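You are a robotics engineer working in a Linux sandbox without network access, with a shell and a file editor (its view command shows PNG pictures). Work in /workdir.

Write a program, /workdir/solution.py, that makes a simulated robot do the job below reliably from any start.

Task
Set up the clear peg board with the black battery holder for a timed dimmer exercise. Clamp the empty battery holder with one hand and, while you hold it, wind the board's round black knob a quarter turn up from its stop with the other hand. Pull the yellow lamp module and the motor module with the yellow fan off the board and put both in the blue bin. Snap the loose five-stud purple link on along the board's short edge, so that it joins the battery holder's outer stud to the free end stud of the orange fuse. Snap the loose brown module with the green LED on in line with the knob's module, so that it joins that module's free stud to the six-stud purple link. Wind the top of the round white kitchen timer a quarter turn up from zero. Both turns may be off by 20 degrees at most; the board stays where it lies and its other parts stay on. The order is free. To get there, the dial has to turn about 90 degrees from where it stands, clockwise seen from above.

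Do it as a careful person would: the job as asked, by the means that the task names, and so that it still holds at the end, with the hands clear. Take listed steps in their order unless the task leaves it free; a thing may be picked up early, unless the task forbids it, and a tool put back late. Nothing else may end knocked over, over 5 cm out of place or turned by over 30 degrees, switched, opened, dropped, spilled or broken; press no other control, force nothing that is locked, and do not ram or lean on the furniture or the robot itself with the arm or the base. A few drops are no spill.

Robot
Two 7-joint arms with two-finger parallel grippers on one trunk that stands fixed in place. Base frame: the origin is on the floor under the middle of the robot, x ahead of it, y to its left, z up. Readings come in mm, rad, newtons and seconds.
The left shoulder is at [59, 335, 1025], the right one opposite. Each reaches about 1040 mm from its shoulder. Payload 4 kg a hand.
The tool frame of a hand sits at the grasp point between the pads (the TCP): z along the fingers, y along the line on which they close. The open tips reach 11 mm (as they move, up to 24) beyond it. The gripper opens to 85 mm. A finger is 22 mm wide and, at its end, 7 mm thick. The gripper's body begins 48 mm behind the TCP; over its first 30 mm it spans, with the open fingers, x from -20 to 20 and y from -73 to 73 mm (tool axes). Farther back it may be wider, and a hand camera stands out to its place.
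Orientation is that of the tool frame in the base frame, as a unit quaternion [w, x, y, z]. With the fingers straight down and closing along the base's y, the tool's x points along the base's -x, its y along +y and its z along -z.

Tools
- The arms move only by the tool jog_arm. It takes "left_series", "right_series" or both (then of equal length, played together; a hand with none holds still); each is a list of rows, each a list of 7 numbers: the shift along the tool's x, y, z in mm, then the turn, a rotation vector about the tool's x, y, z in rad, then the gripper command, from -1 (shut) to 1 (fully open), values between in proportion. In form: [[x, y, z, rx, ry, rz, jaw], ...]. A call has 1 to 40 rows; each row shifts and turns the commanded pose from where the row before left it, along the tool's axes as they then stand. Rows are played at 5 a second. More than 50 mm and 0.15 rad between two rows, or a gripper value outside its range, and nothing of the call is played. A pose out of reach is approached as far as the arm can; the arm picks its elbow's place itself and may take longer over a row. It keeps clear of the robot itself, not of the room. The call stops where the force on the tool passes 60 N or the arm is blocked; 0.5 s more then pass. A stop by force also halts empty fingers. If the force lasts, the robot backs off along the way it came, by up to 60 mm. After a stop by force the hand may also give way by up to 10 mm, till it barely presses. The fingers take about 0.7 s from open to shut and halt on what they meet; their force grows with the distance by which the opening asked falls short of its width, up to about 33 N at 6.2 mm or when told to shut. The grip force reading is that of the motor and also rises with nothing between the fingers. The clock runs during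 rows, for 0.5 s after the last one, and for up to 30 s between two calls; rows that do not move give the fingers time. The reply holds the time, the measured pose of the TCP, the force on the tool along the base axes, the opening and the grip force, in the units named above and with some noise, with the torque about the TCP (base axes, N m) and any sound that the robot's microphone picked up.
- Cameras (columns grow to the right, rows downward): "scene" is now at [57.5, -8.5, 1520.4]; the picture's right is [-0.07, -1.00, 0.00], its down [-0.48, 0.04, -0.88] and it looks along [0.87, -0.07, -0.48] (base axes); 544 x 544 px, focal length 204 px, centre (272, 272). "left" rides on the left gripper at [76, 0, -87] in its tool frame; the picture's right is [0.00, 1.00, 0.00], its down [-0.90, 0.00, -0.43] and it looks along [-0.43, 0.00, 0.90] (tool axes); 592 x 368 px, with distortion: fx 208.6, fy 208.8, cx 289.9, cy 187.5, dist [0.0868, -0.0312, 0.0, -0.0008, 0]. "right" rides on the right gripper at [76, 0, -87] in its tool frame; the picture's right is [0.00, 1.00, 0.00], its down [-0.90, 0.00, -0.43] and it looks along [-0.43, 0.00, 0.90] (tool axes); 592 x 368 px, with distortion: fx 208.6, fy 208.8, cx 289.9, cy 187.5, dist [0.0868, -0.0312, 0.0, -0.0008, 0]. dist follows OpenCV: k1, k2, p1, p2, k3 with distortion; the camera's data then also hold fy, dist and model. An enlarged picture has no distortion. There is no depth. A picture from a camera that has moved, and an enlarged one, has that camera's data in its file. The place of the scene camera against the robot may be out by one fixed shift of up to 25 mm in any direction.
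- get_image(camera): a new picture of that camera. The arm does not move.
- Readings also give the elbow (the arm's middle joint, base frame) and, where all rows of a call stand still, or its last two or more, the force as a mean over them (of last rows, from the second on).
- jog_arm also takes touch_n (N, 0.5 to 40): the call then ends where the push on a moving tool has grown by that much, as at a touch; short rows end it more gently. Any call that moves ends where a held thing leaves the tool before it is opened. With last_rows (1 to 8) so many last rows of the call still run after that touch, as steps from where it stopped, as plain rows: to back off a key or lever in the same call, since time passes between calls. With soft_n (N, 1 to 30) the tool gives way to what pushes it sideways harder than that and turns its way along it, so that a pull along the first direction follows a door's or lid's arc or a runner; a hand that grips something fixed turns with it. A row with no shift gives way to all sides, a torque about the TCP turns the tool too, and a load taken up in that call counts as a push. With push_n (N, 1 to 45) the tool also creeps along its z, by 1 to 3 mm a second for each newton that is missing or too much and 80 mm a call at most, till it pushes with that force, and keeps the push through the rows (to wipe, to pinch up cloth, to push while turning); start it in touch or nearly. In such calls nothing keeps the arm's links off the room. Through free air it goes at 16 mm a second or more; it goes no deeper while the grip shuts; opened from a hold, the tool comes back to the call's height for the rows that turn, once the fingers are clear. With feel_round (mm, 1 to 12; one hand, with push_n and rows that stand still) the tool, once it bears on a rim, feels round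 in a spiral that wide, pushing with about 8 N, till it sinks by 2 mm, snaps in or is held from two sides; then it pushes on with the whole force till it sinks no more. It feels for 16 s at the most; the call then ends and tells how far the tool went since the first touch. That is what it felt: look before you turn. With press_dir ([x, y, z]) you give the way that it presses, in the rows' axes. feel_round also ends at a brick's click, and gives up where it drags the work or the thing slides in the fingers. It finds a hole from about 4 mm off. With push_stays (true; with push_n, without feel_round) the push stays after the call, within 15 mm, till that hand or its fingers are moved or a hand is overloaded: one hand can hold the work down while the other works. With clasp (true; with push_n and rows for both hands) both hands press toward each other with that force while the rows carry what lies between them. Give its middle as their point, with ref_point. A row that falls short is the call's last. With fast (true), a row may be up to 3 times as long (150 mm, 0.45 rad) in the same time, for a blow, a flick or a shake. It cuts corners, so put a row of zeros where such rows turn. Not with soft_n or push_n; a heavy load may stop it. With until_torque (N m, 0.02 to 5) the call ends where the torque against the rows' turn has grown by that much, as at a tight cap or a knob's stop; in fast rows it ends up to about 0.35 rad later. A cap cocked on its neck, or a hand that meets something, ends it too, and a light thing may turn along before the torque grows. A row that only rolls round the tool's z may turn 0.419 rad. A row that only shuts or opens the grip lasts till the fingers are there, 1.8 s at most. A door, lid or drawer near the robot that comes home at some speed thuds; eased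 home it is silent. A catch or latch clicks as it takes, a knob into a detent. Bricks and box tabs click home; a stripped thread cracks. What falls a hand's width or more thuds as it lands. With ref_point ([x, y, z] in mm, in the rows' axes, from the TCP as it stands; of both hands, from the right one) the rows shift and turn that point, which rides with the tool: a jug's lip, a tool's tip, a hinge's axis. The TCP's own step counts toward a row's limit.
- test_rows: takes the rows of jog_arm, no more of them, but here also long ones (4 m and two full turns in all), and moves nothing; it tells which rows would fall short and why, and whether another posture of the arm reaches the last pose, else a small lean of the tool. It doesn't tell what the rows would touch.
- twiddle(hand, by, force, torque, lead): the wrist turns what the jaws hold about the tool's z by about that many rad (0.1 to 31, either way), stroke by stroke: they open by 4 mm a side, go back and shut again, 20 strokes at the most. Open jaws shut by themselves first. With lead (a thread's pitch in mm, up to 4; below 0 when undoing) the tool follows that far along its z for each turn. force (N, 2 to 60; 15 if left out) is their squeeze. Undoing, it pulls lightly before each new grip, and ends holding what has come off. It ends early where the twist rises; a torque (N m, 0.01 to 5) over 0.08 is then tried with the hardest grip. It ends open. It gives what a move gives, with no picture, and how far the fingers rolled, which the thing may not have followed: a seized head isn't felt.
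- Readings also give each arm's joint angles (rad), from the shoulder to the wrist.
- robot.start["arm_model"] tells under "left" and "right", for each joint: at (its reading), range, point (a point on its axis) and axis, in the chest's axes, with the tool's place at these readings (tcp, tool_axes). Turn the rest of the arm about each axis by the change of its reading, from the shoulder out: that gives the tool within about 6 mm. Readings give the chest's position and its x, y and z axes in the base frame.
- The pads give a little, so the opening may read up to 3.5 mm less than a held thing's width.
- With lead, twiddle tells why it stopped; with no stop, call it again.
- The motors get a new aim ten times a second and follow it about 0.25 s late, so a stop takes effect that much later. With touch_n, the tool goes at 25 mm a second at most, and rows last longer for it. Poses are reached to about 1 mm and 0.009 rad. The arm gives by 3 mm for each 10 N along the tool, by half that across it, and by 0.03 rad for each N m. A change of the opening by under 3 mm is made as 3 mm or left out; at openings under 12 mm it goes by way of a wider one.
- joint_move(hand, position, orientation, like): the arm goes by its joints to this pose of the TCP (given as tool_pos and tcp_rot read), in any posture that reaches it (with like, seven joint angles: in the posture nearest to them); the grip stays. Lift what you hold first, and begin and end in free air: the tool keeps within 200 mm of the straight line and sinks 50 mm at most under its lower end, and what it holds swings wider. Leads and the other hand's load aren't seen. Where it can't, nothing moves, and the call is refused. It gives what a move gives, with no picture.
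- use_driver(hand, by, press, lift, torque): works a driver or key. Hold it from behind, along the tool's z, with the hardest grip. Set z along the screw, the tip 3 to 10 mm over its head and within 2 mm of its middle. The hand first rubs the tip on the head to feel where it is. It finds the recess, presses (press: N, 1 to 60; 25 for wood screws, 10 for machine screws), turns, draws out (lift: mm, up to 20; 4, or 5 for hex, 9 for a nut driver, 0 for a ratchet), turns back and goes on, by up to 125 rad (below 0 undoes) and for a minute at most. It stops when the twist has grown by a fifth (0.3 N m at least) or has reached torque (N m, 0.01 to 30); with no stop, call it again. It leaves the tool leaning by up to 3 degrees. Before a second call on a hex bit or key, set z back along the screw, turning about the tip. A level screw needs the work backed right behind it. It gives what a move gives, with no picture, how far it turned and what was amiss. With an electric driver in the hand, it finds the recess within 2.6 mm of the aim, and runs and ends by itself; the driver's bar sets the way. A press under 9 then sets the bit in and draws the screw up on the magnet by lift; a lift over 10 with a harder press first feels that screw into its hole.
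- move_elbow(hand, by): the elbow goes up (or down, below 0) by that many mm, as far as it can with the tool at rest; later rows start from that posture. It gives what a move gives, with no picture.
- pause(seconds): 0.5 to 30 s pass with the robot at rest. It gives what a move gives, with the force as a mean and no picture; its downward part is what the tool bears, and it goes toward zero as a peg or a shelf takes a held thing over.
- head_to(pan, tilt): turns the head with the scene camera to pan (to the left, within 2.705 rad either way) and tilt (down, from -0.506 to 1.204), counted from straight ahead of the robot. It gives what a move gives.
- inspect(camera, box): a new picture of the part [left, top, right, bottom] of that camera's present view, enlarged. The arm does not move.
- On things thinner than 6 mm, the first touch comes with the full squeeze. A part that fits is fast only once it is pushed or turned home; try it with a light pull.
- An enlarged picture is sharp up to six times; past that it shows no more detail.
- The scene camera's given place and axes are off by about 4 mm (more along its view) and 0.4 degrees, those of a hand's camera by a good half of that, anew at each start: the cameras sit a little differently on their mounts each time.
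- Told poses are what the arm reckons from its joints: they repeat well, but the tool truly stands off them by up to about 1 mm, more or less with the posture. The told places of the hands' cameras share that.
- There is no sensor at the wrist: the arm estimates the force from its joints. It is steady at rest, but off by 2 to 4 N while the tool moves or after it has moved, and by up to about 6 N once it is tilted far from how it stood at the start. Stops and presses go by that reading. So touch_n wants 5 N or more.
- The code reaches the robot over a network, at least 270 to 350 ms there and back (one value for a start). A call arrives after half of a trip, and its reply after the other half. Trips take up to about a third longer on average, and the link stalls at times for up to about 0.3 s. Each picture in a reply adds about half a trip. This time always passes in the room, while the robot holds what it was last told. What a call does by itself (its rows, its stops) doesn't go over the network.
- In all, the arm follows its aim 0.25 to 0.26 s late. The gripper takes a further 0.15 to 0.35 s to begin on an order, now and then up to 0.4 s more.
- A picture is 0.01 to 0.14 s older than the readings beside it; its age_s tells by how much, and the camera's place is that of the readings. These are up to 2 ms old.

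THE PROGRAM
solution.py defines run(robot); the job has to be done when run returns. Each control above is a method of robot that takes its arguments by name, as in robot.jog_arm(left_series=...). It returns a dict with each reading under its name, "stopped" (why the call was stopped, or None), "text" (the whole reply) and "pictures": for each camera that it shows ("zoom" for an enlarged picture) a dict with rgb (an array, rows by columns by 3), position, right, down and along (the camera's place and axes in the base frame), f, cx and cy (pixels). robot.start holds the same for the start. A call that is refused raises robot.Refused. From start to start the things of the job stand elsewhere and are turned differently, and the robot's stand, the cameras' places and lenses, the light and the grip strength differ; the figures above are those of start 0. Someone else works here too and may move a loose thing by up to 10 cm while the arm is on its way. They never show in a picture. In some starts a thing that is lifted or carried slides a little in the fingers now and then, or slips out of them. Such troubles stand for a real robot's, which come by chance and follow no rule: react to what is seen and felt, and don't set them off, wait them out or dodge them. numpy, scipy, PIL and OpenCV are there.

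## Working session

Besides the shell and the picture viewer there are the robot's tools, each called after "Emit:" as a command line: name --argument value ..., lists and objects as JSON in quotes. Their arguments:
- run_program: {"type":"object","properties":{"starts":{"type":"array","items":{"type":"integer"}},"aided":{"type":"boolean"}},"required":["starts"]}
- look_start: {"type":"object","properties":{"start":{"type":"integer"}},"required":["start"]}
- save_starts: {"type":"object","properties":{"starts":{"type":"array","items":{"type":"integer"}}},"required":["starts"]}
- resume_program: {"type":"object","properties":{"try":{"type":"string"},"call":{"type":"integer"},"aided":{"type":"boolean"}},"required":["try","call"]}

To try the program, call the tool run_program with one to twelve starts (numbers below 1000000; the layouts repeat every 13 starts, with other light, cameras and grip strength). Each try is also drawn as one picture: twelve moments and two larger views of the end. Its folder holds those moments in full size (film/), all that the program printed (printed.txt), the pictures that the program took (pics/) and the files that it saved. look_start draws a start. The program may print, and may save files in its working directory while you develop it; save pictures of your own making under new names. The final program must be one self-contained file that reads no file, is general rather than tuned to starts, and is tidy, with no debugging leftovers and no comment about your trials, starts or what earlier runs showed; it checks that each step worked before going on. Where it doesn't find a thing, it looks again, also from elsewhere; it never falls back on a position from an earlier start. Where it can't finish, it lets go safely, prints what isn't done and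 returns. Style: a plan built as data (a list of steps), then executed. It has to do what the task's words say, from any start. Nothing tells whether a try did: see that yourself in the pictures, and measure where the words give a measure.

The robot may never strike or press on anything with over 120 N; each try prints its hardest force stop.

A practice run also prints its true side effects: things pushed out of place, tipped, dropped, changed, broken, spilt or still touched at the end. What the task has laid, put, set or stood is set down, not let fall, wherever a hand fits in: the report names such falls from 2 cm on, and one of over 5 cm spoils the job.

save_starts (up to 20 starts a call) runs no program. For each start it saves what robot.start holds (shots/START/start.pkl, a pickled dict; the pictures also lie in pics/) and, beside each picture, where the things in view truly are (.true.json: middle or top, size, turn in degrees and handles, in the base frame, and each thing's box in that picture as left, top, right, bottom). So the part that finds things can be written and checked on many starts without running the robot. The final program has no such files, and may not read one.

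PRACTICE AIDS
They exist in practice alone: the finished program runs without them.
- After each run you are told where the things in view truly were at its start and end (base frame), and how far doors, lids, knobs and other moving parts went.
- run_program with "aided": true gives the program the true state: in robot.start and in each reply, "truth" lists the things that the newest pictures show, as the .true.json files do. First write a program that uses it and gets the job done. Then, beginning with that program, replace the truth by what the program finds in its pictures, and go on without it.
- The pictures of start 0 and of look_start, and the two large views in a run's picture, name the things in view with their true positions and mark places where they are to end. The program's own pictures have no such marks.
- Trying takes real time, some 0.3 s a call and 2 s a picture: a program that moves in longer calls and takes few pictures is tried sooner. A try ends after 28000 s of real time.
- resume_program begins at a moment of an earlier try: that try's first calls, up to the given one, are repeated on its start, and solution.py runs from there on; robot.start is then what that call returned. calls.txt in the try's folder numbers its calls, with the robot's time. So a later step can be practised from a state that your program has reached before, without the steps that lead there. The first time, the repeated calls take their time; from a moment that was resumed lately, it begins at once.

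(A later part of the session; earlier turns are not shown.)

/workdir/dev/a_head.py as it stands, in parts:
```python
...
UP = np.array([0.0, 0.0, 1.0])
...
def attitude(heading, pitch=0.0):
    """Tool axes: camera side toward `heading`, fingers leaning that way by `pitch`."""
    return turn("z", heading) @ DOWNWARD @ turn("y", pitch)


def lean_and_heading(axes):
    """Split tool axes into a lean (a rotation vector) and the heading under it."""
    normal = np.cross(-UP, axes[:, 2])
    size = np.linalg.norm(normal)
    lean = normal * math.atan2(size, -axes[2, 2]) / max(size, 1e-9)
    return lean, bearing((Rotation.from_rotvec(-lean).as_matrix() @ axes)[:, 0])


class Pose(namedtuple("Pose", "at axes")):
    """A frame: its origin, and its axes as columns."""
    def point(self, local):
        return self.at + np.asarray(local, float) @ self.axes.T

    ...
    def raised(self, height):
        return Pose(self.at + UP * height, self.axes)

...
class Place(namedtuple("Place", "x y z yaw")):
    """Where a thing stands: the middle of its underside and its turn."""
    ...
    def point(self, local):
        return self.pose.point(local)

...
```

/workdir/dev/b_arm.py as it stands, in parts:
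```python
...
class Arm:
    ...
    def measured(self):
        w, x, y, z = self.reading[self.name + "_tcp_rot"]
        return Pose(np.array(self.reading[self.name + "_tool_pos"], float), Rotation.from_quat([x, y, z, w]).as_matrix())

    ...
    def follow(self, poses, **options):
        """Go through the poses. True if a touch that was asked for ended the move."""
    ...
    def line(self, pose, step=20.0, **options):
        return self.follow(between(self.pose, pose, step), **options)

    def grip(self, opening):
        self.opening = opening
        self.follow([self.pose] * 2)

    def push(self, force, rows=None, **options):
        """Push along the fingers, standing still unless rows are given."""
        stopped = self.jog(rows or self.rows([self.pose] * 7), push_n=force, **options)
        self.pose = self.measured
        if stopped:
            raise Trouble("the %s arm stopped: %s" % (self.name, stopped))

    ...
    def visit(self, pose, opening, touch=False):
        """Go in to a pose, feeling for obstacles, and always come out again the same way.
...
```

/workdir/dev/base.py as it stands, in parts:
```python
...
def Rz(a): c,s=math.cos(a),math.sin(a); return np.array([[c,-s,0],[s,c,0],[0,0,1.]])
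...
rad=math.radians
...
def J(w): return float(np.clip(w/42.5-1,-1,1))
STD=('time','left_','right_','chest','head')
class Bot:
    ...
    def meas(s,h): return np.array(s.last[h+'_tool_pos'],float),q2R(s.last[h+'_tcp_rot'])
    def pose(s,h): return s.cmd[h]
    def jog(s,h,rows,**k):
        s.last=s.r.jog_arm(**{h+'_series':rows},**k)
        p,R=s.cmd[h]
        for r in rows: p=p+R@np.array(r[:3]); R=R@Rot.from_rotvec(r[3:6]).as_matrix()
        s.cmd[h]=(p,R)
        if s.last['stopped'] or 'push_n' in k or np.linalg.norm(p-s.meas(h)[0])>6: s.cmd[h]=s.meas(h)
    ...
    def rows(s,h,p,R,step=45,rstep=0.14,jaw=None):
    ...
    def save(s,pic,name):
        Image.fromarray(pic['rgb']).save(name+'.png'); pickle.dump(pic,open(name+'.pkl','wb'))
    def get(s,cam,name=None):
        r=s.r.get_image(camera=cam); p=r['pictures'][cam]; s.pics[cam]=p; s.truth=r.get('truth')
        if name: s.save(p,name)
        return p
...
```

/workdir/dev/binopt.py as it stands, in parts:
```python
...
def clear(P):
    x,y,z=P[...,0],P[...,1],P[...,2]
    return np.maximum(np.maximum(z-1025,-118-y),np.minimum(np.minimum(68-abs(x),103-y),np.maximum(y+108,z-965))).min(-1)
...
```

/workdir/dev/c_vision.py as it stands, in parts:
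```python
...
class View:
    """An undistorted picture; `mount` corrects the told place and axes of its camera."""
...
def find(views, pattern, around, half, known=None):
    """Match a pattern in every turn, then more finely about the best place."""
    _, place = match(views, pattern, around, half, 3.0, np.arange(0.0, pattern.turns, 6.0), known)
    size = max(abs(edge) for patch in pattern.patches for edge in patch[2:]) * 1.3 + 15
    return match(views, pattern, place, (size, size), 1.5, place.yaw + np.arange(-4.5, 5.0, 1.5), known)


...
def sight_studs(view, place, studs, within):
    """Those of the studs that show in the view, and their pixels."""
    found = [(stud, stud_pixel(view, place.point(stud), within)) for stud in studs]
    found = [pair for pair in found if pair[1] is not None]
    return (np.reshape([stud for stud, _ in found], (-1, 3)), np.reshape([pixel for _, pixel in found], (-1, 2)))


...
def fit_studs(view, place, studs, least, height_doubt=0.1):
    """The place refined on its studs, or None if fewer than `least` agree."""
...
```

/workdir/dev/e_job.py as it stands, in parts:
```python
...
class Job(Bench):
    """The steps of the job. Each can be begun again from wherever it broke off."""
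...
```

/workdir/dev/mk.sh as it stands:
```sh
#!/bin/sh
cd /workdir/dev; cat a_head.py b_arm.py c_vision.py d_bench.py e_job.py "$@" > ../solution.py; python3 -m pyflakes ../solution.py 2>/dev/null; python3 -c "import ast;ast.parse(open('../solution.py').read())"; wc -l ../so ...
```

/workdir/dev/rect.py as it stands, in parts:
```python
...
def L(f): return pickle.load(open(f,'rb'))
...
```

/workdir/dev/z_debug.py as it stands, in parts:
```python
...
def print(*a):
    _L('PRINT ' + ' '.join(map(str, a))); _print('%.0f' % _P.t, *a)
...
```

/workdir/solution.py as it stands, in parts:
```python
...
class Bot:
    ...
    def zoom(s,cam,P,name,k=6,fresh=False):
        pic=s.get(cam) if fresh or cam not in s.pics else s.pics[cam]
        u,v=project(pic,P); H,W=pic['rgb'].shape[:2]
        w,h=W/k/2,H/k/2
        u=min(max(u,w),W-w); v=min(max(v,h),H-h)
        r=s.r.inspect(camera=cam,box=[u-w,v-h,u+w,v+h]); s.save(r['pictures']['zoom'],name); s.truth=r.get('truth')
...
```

Emit:
resume_program --try "022_start11" --call 83

```text
start 11: the program ran to its end; ended at 260 s after 42 calls; force stops 0; side effects: none; picture: runs/033_start11/film.png
truly, at the start (base frame, mm): battery holder middle [590.0, 168.0, 915.0], turned -90.0 degrees; dimmer knob middle [485.0, 28.0, 924.0], turned to 0.0 degrees (shut 0.0, open 270.0); lamp module middle [541.0, 84.0, 928.0], turned -90.0 degrees; spares bin middle [766.0, 292.0, 962.0], turned 6.0 degrees; fan motor middle [541.0, -28.0, 929.0], turned -90.0 degrees; practice board middle [541.0, 70.0, 904.0], turned -90.0 degrees; dial middle [764.0, -139.0, 948.0], turned to 0.0 degrees (shut 0.0, open 355.0); medium link middle [457.0, 112.0, 917.0], turned -90.0 degrees; fuse module middle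 [457.0, 168.0, 910.0], turned -90.0 degrees; lamp switch module middle [485.0, 84.0, 910.0], turned -90.0 degrees; green led module middle [441.0, -150.0, 906.0], turned 0.0 degrees; fan middle [541.0, -28.0, 950.0], turned to -0.0 degrees (shut 0.0, open 360.0); medium link middle [457.0, 0.0, 917.0], turned -90.0 degrees; fan key middle [485.0, -28.0, 920.0], slid to -0.0 (shut 0.0, open 3.0); dimmer module middle [485.0, 28.0, 911.0], turned -90.0 degrees; push key module middle [485.0, -28.0, 911.0], turned -90.0 degrees
truly, at the end (base frame, mm): battery holder middle [589.0, 169.0, 915.0], turned -90.0 degrees; dimmer knob middle [485.0, 29.0, 924.0], turned to 0.0 degrees (shut 0.0, open 270.0); spares bin middle [766.0, 292.0, 962.0], turned 6.0 degrees; practice board middle [541.0, 71.0, 904.0], turned -90.0 degrees; back bay spring middle [608.0, 194.0, 920.0], slid to -0.0 (shut 0.0, open 3.0); front bay spring middle [590.0, 143.0, 920.0], slid to -0.0 (shut 0.0, open 3.0); dimmer module middle [485.0, 29.0, 911.0], turned -90.0 degrees; medium link middle [457.0, 1.0, 917.0], turned -90.0 degrees; fan key middle [485.0, -27.0, 920.0], slid to -0.0 (shut 0.0, open 3.0); lamp switch middle [482.0, 85.0, 917.0], slid to 0.0 (shut 0.0, open 6.0); lamp switch module middle [485.0, 85.0, 910.0], turned -90.0 degrees; push key module middle [485.0, -27.0, 911.0], turned -90.0 degrees; medium link middle [457.0, 113.0, 917.0], turned -90.0 degrees; six-stud link middle [569.0, 43.0, 910.0], turned -90.0 degrees; five-stud link middle [571.0, 280.0, 905.0], turned 0.0 degrees; fuse module middle [456.0, 169.0, 910.0], turned -90.0 degrees
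truly, parts that move: dimmer knob turns from 0 (shut) to 270 (open) degrees: 0 at the start, 0 to 0 on the way, 0 at the end; dial turns from 0 (shut) to 355 (open) degrees: 0 at the start, 0 to 0 on the way, 0 at the end; fan turns from 0 (shut) to 360 (open) degrees: -0 at the start, -0 to -0 on the way, -0 at the end; fan key slides from 0 (shut) to 3 (open) mm: -0 at the start, -0 to -0 on the way, -0 at the end; back bay spring slides from 0 (shut) to 3 (open) mm: -0 at the start, -0 to -0 on the way, -0 at the end; front bay spring slides from 0 (shut) to 3 (open) mm: -0 at the start, -0 to -0 on the way, -0 at the end; lamp switch slides from 0 (shut) to 6 (open) mm: 0 at the start, 0 to 0 on the way, 0 at the end
0 [0.1 0.5 0.1]  [0.1 0.4 0.1]  [0.1 0.4 0.1] [ 0.6   0.66 -0.19  1.21  0.12  1.28  2.89]
15 [0.1 0.5 0. ]  [0.2 0.4 0. ]  [0.2 0.4 0. ] [ 0.62  0.66 -0.14  1.21  0.09  1.28  2.65]
30 [ 0.1  0.5 -0.2]  [ 0.3  0.3 -0.2]  [ 0.3  0.3 -0.2] [ 0.65  0.65 -0.09  1.21  0.05  1.28  2.42]
45 [-0.1 -0.1  0.5]  [0.  0.  0.1]  [0.  0.  0.2] [ 0.68  0.65 -0.03  1.21  0.02  1.28  2.17]
60 [ 0.1  0.  -0.1]  [0.  0.1 0. ]  [ 0.   0.  -0.1] [ 0.71  0.65  0.02  1.21 -0.02  1.28  1.94]
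90 [-0.1  0.7  0.5]  [0.1 0.4 0.3]  [0.1 0.4 0.3] [ 0.79  0.65  0.17  1.22 -0.11  1.28  1.48]
120 [0.3 0.1 0. ]  [0.4 0.1 0.1]  [0.3 0.1 0. ] [ 0.85  0.65  0.28  1.22 -0.17  1.28  1.  ]
135 [ 0.4 -0.1  0.3]  [0.4 0.  0.4]  [0.4 0.  0.3] [ 0.9   0.66  0.37  1.22 -0.23  1.29  0.78]
150 [ 0.3  0.4 -0.3]  [0.1 0.3 0.2]  [0.1 0.3 0.1] [ 0.92  0.67  0.42  1.23 -0.26  1.3   0.54]
165 [ 0.   0.2 -0.5]  [-0.1  0.2  0. ]  [-0.1  0.2  0. ] [ 0.95  0.67  0.47  1.23 -0.3   1.31  0.3 ]
0.3 [-0.1  0.2  0. ]  [-0.1  0.2  0. ] 
0.6 [1.3 0.2 0.1]  [1.2 0.2 0.1] 
0.9 [1.2 0.2 0.1]  [1.2 0.2 0.1] 
0.6 [1.2 0.2 0.1]  [1.2 0.2 0.1] 
0.3 [-0.1  0.2  0. ]  [-0.1  0.2  0.1] 
0 [-0.1  0.2  0.1]  [-0.1  0.2  0.1]
```

```bash
cd /workdir && cat dev/base.py > solution.py; cat >> solution.py <<'EOF'
def now(b):
    r=b.r.get_image(camera='scene')
    return [t.get('now') for t in r['truth'] if t['name']=='dimmer knob'][0]
H=[]
def h(b,t=''):
    H.extend(t+l[7:] for l in b.last['text'].splitlines() if l.startswith('heard'))
    if b.last['stopped']: H.append(t+b.last['stopped'][:40])
def run(robot):
    b=Bot(robot)
    Z=lambda w,n=2:[[0,0,0,0,0,0,J(w)]]*n
    b.jog('left',Z(57))
    p0,R0=b.pose('right'); w=16.4
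    k=0
    for i,(d,f) in enumerate((((0,0),2),((0,0),2),((0,0),2),((0,0),3),((0,0),3),((1,0),2),((1,0),2),((-1,0),2))):
        sg=1 if k<120 else -1
        R=R0@Rz(rad(30 if sg>0 else 120))
        b.jog('right',b.rows('right',p0+[*d,0],R,jaw=J(23))); h(b,'m')
        b.jog('right',Z(w,3)); h(b,'c'); q=np.array(b.last['right_joint angles']); t=b.last['time']; p=b.meas('right')[0]
        b.last=robot.twiddle(hand='right',by=sg*rad(90),force=f); h(b,'t'); b.cmd['right']=b.meas('right')
        if i==0: print([l for l in b.last['text'].splitlines() if not l.startswith(STD)])
        k1=now(b); print(d,f,sg,'->',round(k1-k),np.array(b.last['right_joint angles'])-q,p-p0,b.meas('right')[0]-p,'w',b.last['right_width'],H,round(b.last['time']-t,1)); k=k1; H.clear()
    b.jog('left',Z(68))
EOF
```

```text
(no output)
```

Emit:
resume_program --try "022_start11" --call 83 --aided true

```text
start 11: the program ran to its end; ended at 280 s after 34 calls; force stops 0; side effects: dimmer knob is still touched; picture: runs/034_start11/film.png
truly, at the start (base frame, mm): battery holder middle [590.0, 168.0, 915.0], turned -90.0 degrees; dimmer knob middle [485.0, 28.0, 924.0], turned to 0.0 degrees (shut 0.0, open 270.0); lamp module middle [541.0, 84.0, 928.0], turned -90.0 degrees; spares bin middle [766.0, 292.0, 962.0], turned 6.0 degrees; fan motor middle [541.0, -28.0, 929.0], turned -90.0 degrees; practice board middle [541.0, 70.0, 904.0], turned -90.0 degrees; dial middle [764.0, -139.0, 948.0], turned to 0.0 degrees (shut 0.0, open 355.0); medium link middle [457.0, 112.0, 917.0], turned -90.0 degrees; fuse module middle [457.0, 168.0, 910.0], turned -90.0 degrees; lamp switch module middle [485.0, 84.0, 910.0], turned -90.0 degrees; green led module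 middle [441.0, -150.0, 906.0], turned 0.0 degrees; fan middle [541.0, -28.0, 950.0], turned to -0.0 degrees (shut 0.0, open 360.0); medium link middle [457.0, 0.0, 917.0], turned -90.0 degrees; fan key middle [485.0, -28.0, 920.0], slid to -0.0 (shut 0.0, open 3.0); dimmer module middle [485.0, 28.0, 911.0], turned -90.0 degrees; push key module middle [485.0, -28.0, 911.0], turned -90.0 degrees
truly, at the end (base frame, mm): battery holder middle [589.0, 169.0, 915.0], turned -90.0 degrees; dimmer knob middle [485.0, 28.0, 925.0], turned to 141.0 degrees (shut 0.0, open 270.0); spares bin middle [766.0, 292.0, 962.0], turned 6.0 degrees; practice board middle [541.0, 71.0, 904.0], turned -89.0 degrees; dial middle [764.0, -139.0, 948.0], turned to 0.0 degrees (shut 0.0, open 355.0); back bay spring middle [609.0, 195.0, 919.0], slid to -0.0 (shut 0.0, open 3.0); front bay spring middle [590.0, 144.0, 919.0], slid to -0.0 (shut 0.0, open 3.0); dimmer module middle [485.0, 28.0, 911.0], turned -88.0 degrees; medium link middle [457.0, 0.0, 918.0], turned -88.0 degrees; fan key middle [486.0, -28.0, 920.0], slid to -0.0 (shut 0.0, open 3.0); lamp switch middle [482.0, 84.0, 917.0], slid to 0.0 (shut 0.0, open 6.0); lamp switch module middle [485.0, 84.0, 910.0], turned -89.0 degrees; push key module middle [486.0, -28.0, 911.0], turned -89.0 degrees; medium link middle [457.0, 112.0, 917.0], turned -89.0 degrees; six-stud link middle [569.0, 43.0, 910.0], turned -89.0 degrees; five-stud link middle [571.0, 280.0, 905.0], turned 0.0 degrees
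truly, parts that move: dimmer knob turns from 0 (shut) to 270 (open) degrees: 0 at the start, 0 to 151.9 on the way, 141 at the end; dial turns from 0 (shut) to 355 (open) degrees: 0 at the start, 0 to 0 on the way, 0 at the end; fan turns from 0 (shut) to 360 (open) degrees: -0 at the start, -0 to -0 on the way, -0 at the end; fan key slides from 0 (shut) to 3 (open) mm: -0 at the start, -0 to -0 on the way, -0 at the end; back bay spring slides from 0 (shut) to 3 (open) mm: -0 at the start, -0 to -0 on the way, -0 at the end; front bay spring slides from 0 (shut) to 3 (open) mm: -0 at the start, -0 to -0 on the way, -0 at the end; lamp switch slides from 0 (shut) to 6 (open) mm: 0 at the start, 0 to 0 on the way, 0 at the end
['heard: pop, pop', 'fingers rolled: 1.571', 'strokes: 2']
(0, 0) 2 1 -> 90 [ 0.06 -0.    0.11  0.   -0.07  0.   -1.52] [ 0.2 -0.2 -0.2] [0.2 0.3 0. ] w 25.9 ['tpop, pop'] 7.7
(0, 0) 2 1 -> 59 [ 0.12 -0.02  0.23  0.01 -0.16 -0.01 -0.94] [0.5 0.  0.1] [ 0.  -0.1  0.2] w 17.0 ['mpop', 'csnap', 'tpop', 'tit has come off its thread and is still '] 4.9
(0, 0) 2 -1 -> -8 [-0.03  0.   -0.05 -0.    0.03  0.    0.16] [ 0.1 -0.2 -0.4] [-0.2  0.3  0.1] w 17.0 ['csnap', 'tit has come off its thread and is still '] 3.7
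(0, 0) 3 -1 -> -55 [-0.14  0.03 -0.27 -0.01  0.17  0.01  0.92] [ 0.2 -0.2  0.7] [-0.2  0.6 -0.3] w 17.0 ['tpop', 'tit has come off its thread and is still '] 4.8
(0, 0) 3 1 -> 52 [ 0.11 -0.05  0.24  0.01 -0.17 -0.04 -0.93] [-0.5 -1.1  0. ] [ 0.5 -0.3  0. ] w 17.0 ['tit has come off its thread and is still '] 4.9
(1, 0) 2 -1 -> -33 [-0.09  0.02 -0.18 -0.01  0.12  0.02  0.63] [1.6 0.3 0. ] [-0.6  0.1  0.5] w 17.0 ['tit has come off its thread and is still '] 4.6
(1, 0) 2 1 -> 5 [ 0.02 -0.01  0.04  0.   -0.03 -0.01 -0.17] [0.9 0.2 0.1] [-0.2  0.4  0.1] w 17.0 ['tit has come off its thread and is still '] 3.7
(-1, 0) 2 1 -> 31 [ 0.06 -0.03  0.13 -0.   -0.09 -0.02 -0.49] [-0.5  0.  -0.3] [-0.1  0.   0.7] w 17.0 ['tit has come off its thread and is still '] 4.3
```

```bash
cd /workdir/dev && cat > /tmp/x.py <<'EOF'
np.set_printoptions(precision=1, suppress=True)
def run(robot):
    job=Job(robot); L,R=job.arms
    job.level=L.level=R.level=899.6; B=Place(540.6,71.3,899.6,-90); job.seated=[]
    L.opening=68; R.opening=26
    p0=R.pose; c0=L.pose
    def S():
        s=L.sounds+R.sounds; L.sounds.clear(); R.sounds.clear(); return s
    def press(pt,head):
        pose=Pose(B.point(pt)+UP*24,attitude(head))
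        R.line(Pose(np.array([*pose.at[:2],975]),pose.axes))
        with R.visit(pose.raised(-4),0.0,touch=True):
            out=[]
            for f in (14,20):
                R.push(f); out.append(S())
        return out
    for d in ((1,0,0),(-1,0,0),(0,1,0),(0,-1,0),(0,0,1),(0,0,-1)):
        L.grip(57); R.grip(16.4); a=R.measured.at; F=np.array(R.reading['left_contact_force']); s=S(); out=[]
        for i in range(1,8):
            R.follow([Pose(p0.at+np.array(d)*0.5*i,p0.axes)]*3); s+=S()
            out.append(round(float((R.measured.at-a)@d),1))
            if s: break
        print(d,out,'F',np.array(R.reading['left_contact_force'])-F,R.reading['right_gripper_force'],s)
        R.line(p0); R.grip(26); s+=S()
        if s:
            R.line(p0.raised(30)); R.grip(0)
            r=[s]
            L.push(15); r.append(('holder',S())); L.grip(68); L.line(c0.raised(15)); r.append(S())
            h=lean_and_heading(p0.axes)[1]
            r.append(('knob',press((42,-56,31),h))); r.append(('link',press((70,-84,22.2),h)))
            print('    ',r)
            R.opening=26; R.line(p0.raised(30)); R.line(p0); L.line(c0)
        else: L.grip(68)
EOF
./mk.sh /tmp/x.py
```

```text
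1357 ../solution.py
```

Emit:
resume_program --try "022_start11" --call 83

```text
start 11: the program ran to its end; ended at 392 s after 117 calls; force stops 0; side effects: none; picture: runs/035_start11/film.png
truly, at the start (base frame, mm): battery holder middle [590.0, 168.0, 915.0], turned -90.0 degrees; dimmer knob middle [485.0, 28.0, 924.0], turned to 0.0 degrees (shut 0.0, open 270.0); lamp module middle [541.0, 84.0, 928.0], turned -90.0 degrees; spares bin middle [766.0, 292.0, 962.0], turned 6.0 degrees; fan motor middle [541.0, -28.0, 929.0], turned -90.0 degrees; practice board middle [541.0, 70.0, 904.0], turned -90.0 degrees; dial middle [764.0, -139.0, 948.0], turned to 0.0 degrees (shut 0.0, open 355.0); medium link middle [457.0, 112.0, 917.0], turned -90.0 degrees; fuse module middle [457.0, 168.0, 910.0], turned -90.0 degrees; lamp switch module middle [485.0, 84.0, 910.0], turned -90.0 degrees; green led module middle [441.0, -150.0, 906.0], turned 0.0 degrees; fan middle [541.0, -28.0, 950.0], turned to -0.0 degrees (shut 0.0, open 360.0); medium link middle [457.0, 0.0, 917.0], turned -90.0 degrees; fan key middle [485.0, -28.0, 920.0], slid to -0.0 (shut 0.0, open 3.0); dimmer module middle [485.0, 28.0, 911.0], turned -90.0 degrees; push key module middle [485.0, -28.0, 911.0], turned -90.0 degrees
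truly, at the end (base frame, mm): battery holder middle [592.0, 170.0, 915.0], turned -90.0 degrees; dimmer knob middle [486.0, 31.0, 924.0], turned to 0.0 degrees (shut 0.0, open 270.0); spares bin middle [766.0, 292.0, 962.0], turned 6.0 degrees; practice board middle [542.0, 72.0, 904.0], turned -90.0 degrees; dial middle [764.0, -139.0, 948.0], turned to 0.0 degrees (shut 0.0, open 355.0); front bay spring middle [593.0, 145.0, 919.0], slid to -0.0 (shut 0.0, open 3.0); back bay spring middle [612.0, 195.0, 918.0], slid to -0.0 (shut 0.0, open 3.0); dimmer module middle [486.0, 31.0, 911.0], turned -90.0 degrees; medium link middle [458.0, 3.0, 917.0], turned -90.0 degrees; fan key middle [486.0, -25.0, 920.0], slid to -0.0 (shut 0.0, open 3.0); lamp switch middle [484.0, 87.0, 917.0], slid to 0.0 (shut 0.0, open 6.0); push key module middle [486.0, -25.0, 911.0], turned -90.0 degrees; lamp switch module middle [487.0, 87.0, 910.0], turned -90.0 degrees; medium link middle [459.0, 115.0, 917.0], turned -90.0 degrees; six-stud link middle [570.0, 44.0, 910.0], turned -90.0 degrees; five-stud link middle [571.0, 280.0, 905.0], turned 0.0 degrees
truly, parts that move: dimmer knob turns from 0 (shut) to 270 (open) degrees: 0 at the start, 0 to 0.1 on the way, 0 at the end; dial turns from 0 (shut) to 355 (open) degrees: 0 at the start, 0 to 0 on the way, 0 at the end; fan turns from 0 (shut) to 360 (open) degrees: -0 at the start, -0 to -0 on the way, -0 at the end; fan key slides from 0 (shut) to 3 (open) mm: -0 at the start, -0 to -0 on the way, -0 at the end; back bay spring slides from 0 (shut) to 3 (open) mm: -0 at the start, -0 to -0 on the way, -0 at the end; front bay spring slides from 0 (shut) to 3 (open) mm: -0 at the start, -0 to -0 on the way, -0 at the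 end; lamp switch slides from 0 (shut) to 6 (open) mm: 0 at the start, 0 to 0 on the way, 0 at the end
(1, 0, 0) [0.0, 1.0] F [ 0.4 -0.3 -0.3] 3.2 ['pop']
     [['pop'], ('holder', []), [], ('knob', [[], []]), ('link', [[], []])]
(-1, 0, 0) [0.0] F [0. 0. 0.] 2.4 ['snap', 'pop', 'pop']
     [['snap', 'pop', 'pop'], ('holder', []), [], ('knob', [['snap'], []]), ('link', [[], ['snap']])]
(0, 1, 0) [0.0] F [0.  0.1 0. ] 3.1 ['snap', 'pop']
     [['snap', 'pop'], ('holder', []), [], ('knob', [[], []]), ('link', [[], []])]
(0, -1, 0) [0.0] F [0.1 0.  0. ] 3.1 ['pop']
     [['pop'], ('holder', []), [], ('knob', [['snap'], []]), ('link', [[], ['snap']])]
(0, 0, 1) [0.0, 0.0, 0.0, 0.0, 0.9, 1.3, 1.8] F [-0.1 -0.1  0. ] 3.3 []
(0, 0, -1) [0.3, 0.5, 1.3, 2.2, 2.2, 2.7, 3.6] F [ 0.1  0.1 -0.1] 0.8 []
```

```bash
cd /workdir/dev && ./mk.sh && cat > /tmp/lp.py <<'EOF'
import sys,json,glob; sys.path.insert(0,'/workdir')
from solution import *
from PIL import Image
np.set_printoptions(precision=1,suppress=True,linewidth=180)
def load(path):
    j=json.load(open(path[:-4]+'.json')); j=j.get('camera',j) if isinstance(j.get('camera'),dict) else j
    p={k:(np.array(v) if isinstance(v,list) else v) for k,v in j.items()}; p['rgb']=np.array(Image.open(path).convert('RGB')); return p
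EOF
cat > /tmp/t.py <<'EOF'
exec(open('/tmp/lp.py').read())
fs=sorted(glob.glob('/workdir/runs/022_start11/pics/*zoom.png'))
print(json.load(open(fs[0][:-4]+'.json')))
print([f[-12:-9] for f in fs[45:]])
EOF
python3 /tmp/t.py
```

```text
1324 ../solution.py
{'position': [42.9, 0.0, 1488.9], 'right': [0.0, -1.0, 0.0], 'down': [-0.7172, 0.0, -0.6969], 'along': [0.6969, 0.0, -0.7172], 'f': 566.8, 'cx': -108.1, 'cy': 163.0, 'age_s': 0.093}
['170', '171', '176', '184', '186', '188', '194', '196', '199', '201', '203', '205', '207', '209', '217', '224', '231', '233', '241', '243', '244', '245', '246', '247', '248', '250', '252', '253', '254', '255', '257', '258', '260', '263', '265', '274', '275', '277', '279', '288', '289', '291', '293', '302', '303']
```

```bash
cd /workdir/dev && cat > /tmp/t.py <<'EOF'
exec(open('/tmp/lp.py').read())
ims=[]
for n in ('184','196','241','250','260','263'):
    p=load('/workdir/runs/022_start11/pics/%s_zoom.png'%n); v=View(p,np.zeros(6)); last=Place(540.3,71,899.7,-90.3)
    ex=Place(540.3,71,899.7,-90.3)
    s,pl=find([v],BOARD.pattern,last,(230,230))
    f=fit_studs(v,pl,BOARD_STUDS,5); f2=fit_studs(v,last,BOARD_STUDS,5)
    print(n,round(s,2),np.array(pl),f and np.array(f),f2 and np.array(f2),len(sight_studs(v,last,BOARD_STUDS,4)[0]))
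    ims.append(Image.fromarray(p['rgb']))
W=Image.new('RGB',(3*444,2*276))
for i,m in enumerate(ims): W.paste(m.resize((444,276)),((i%3)*444,(i//3)*276))
W.save('/tmp/m.png')
EOF
python3 /tmp/t.py
```

```text
184 0.51 [538.8  62.  899.7 -90. ] None [539.   69.6 899.7 -90.3] 12
196 0.5 [538.8  62.  899.7 -90. ] None [538.9  69.5 899.7 -90.1] 12
241 0.47 [537.3  62.  899.7 -91.5] None [537.5  69.4 899.7 -90.6] 9
250 0.54 [538.8  63.5 899.7 -90. ] [537.9  68.4 899.7 -90.9] [537.9  68.4 899.7 -90.9] 10
260 0.51 [537.3  69.5 899.7 -90. ] [538.   71.4 899.7 -90.5] [538.   71.4 899.7 -90.5] 12
263 0.08 [583.8  32.  899.7 117. ] None None 0
```

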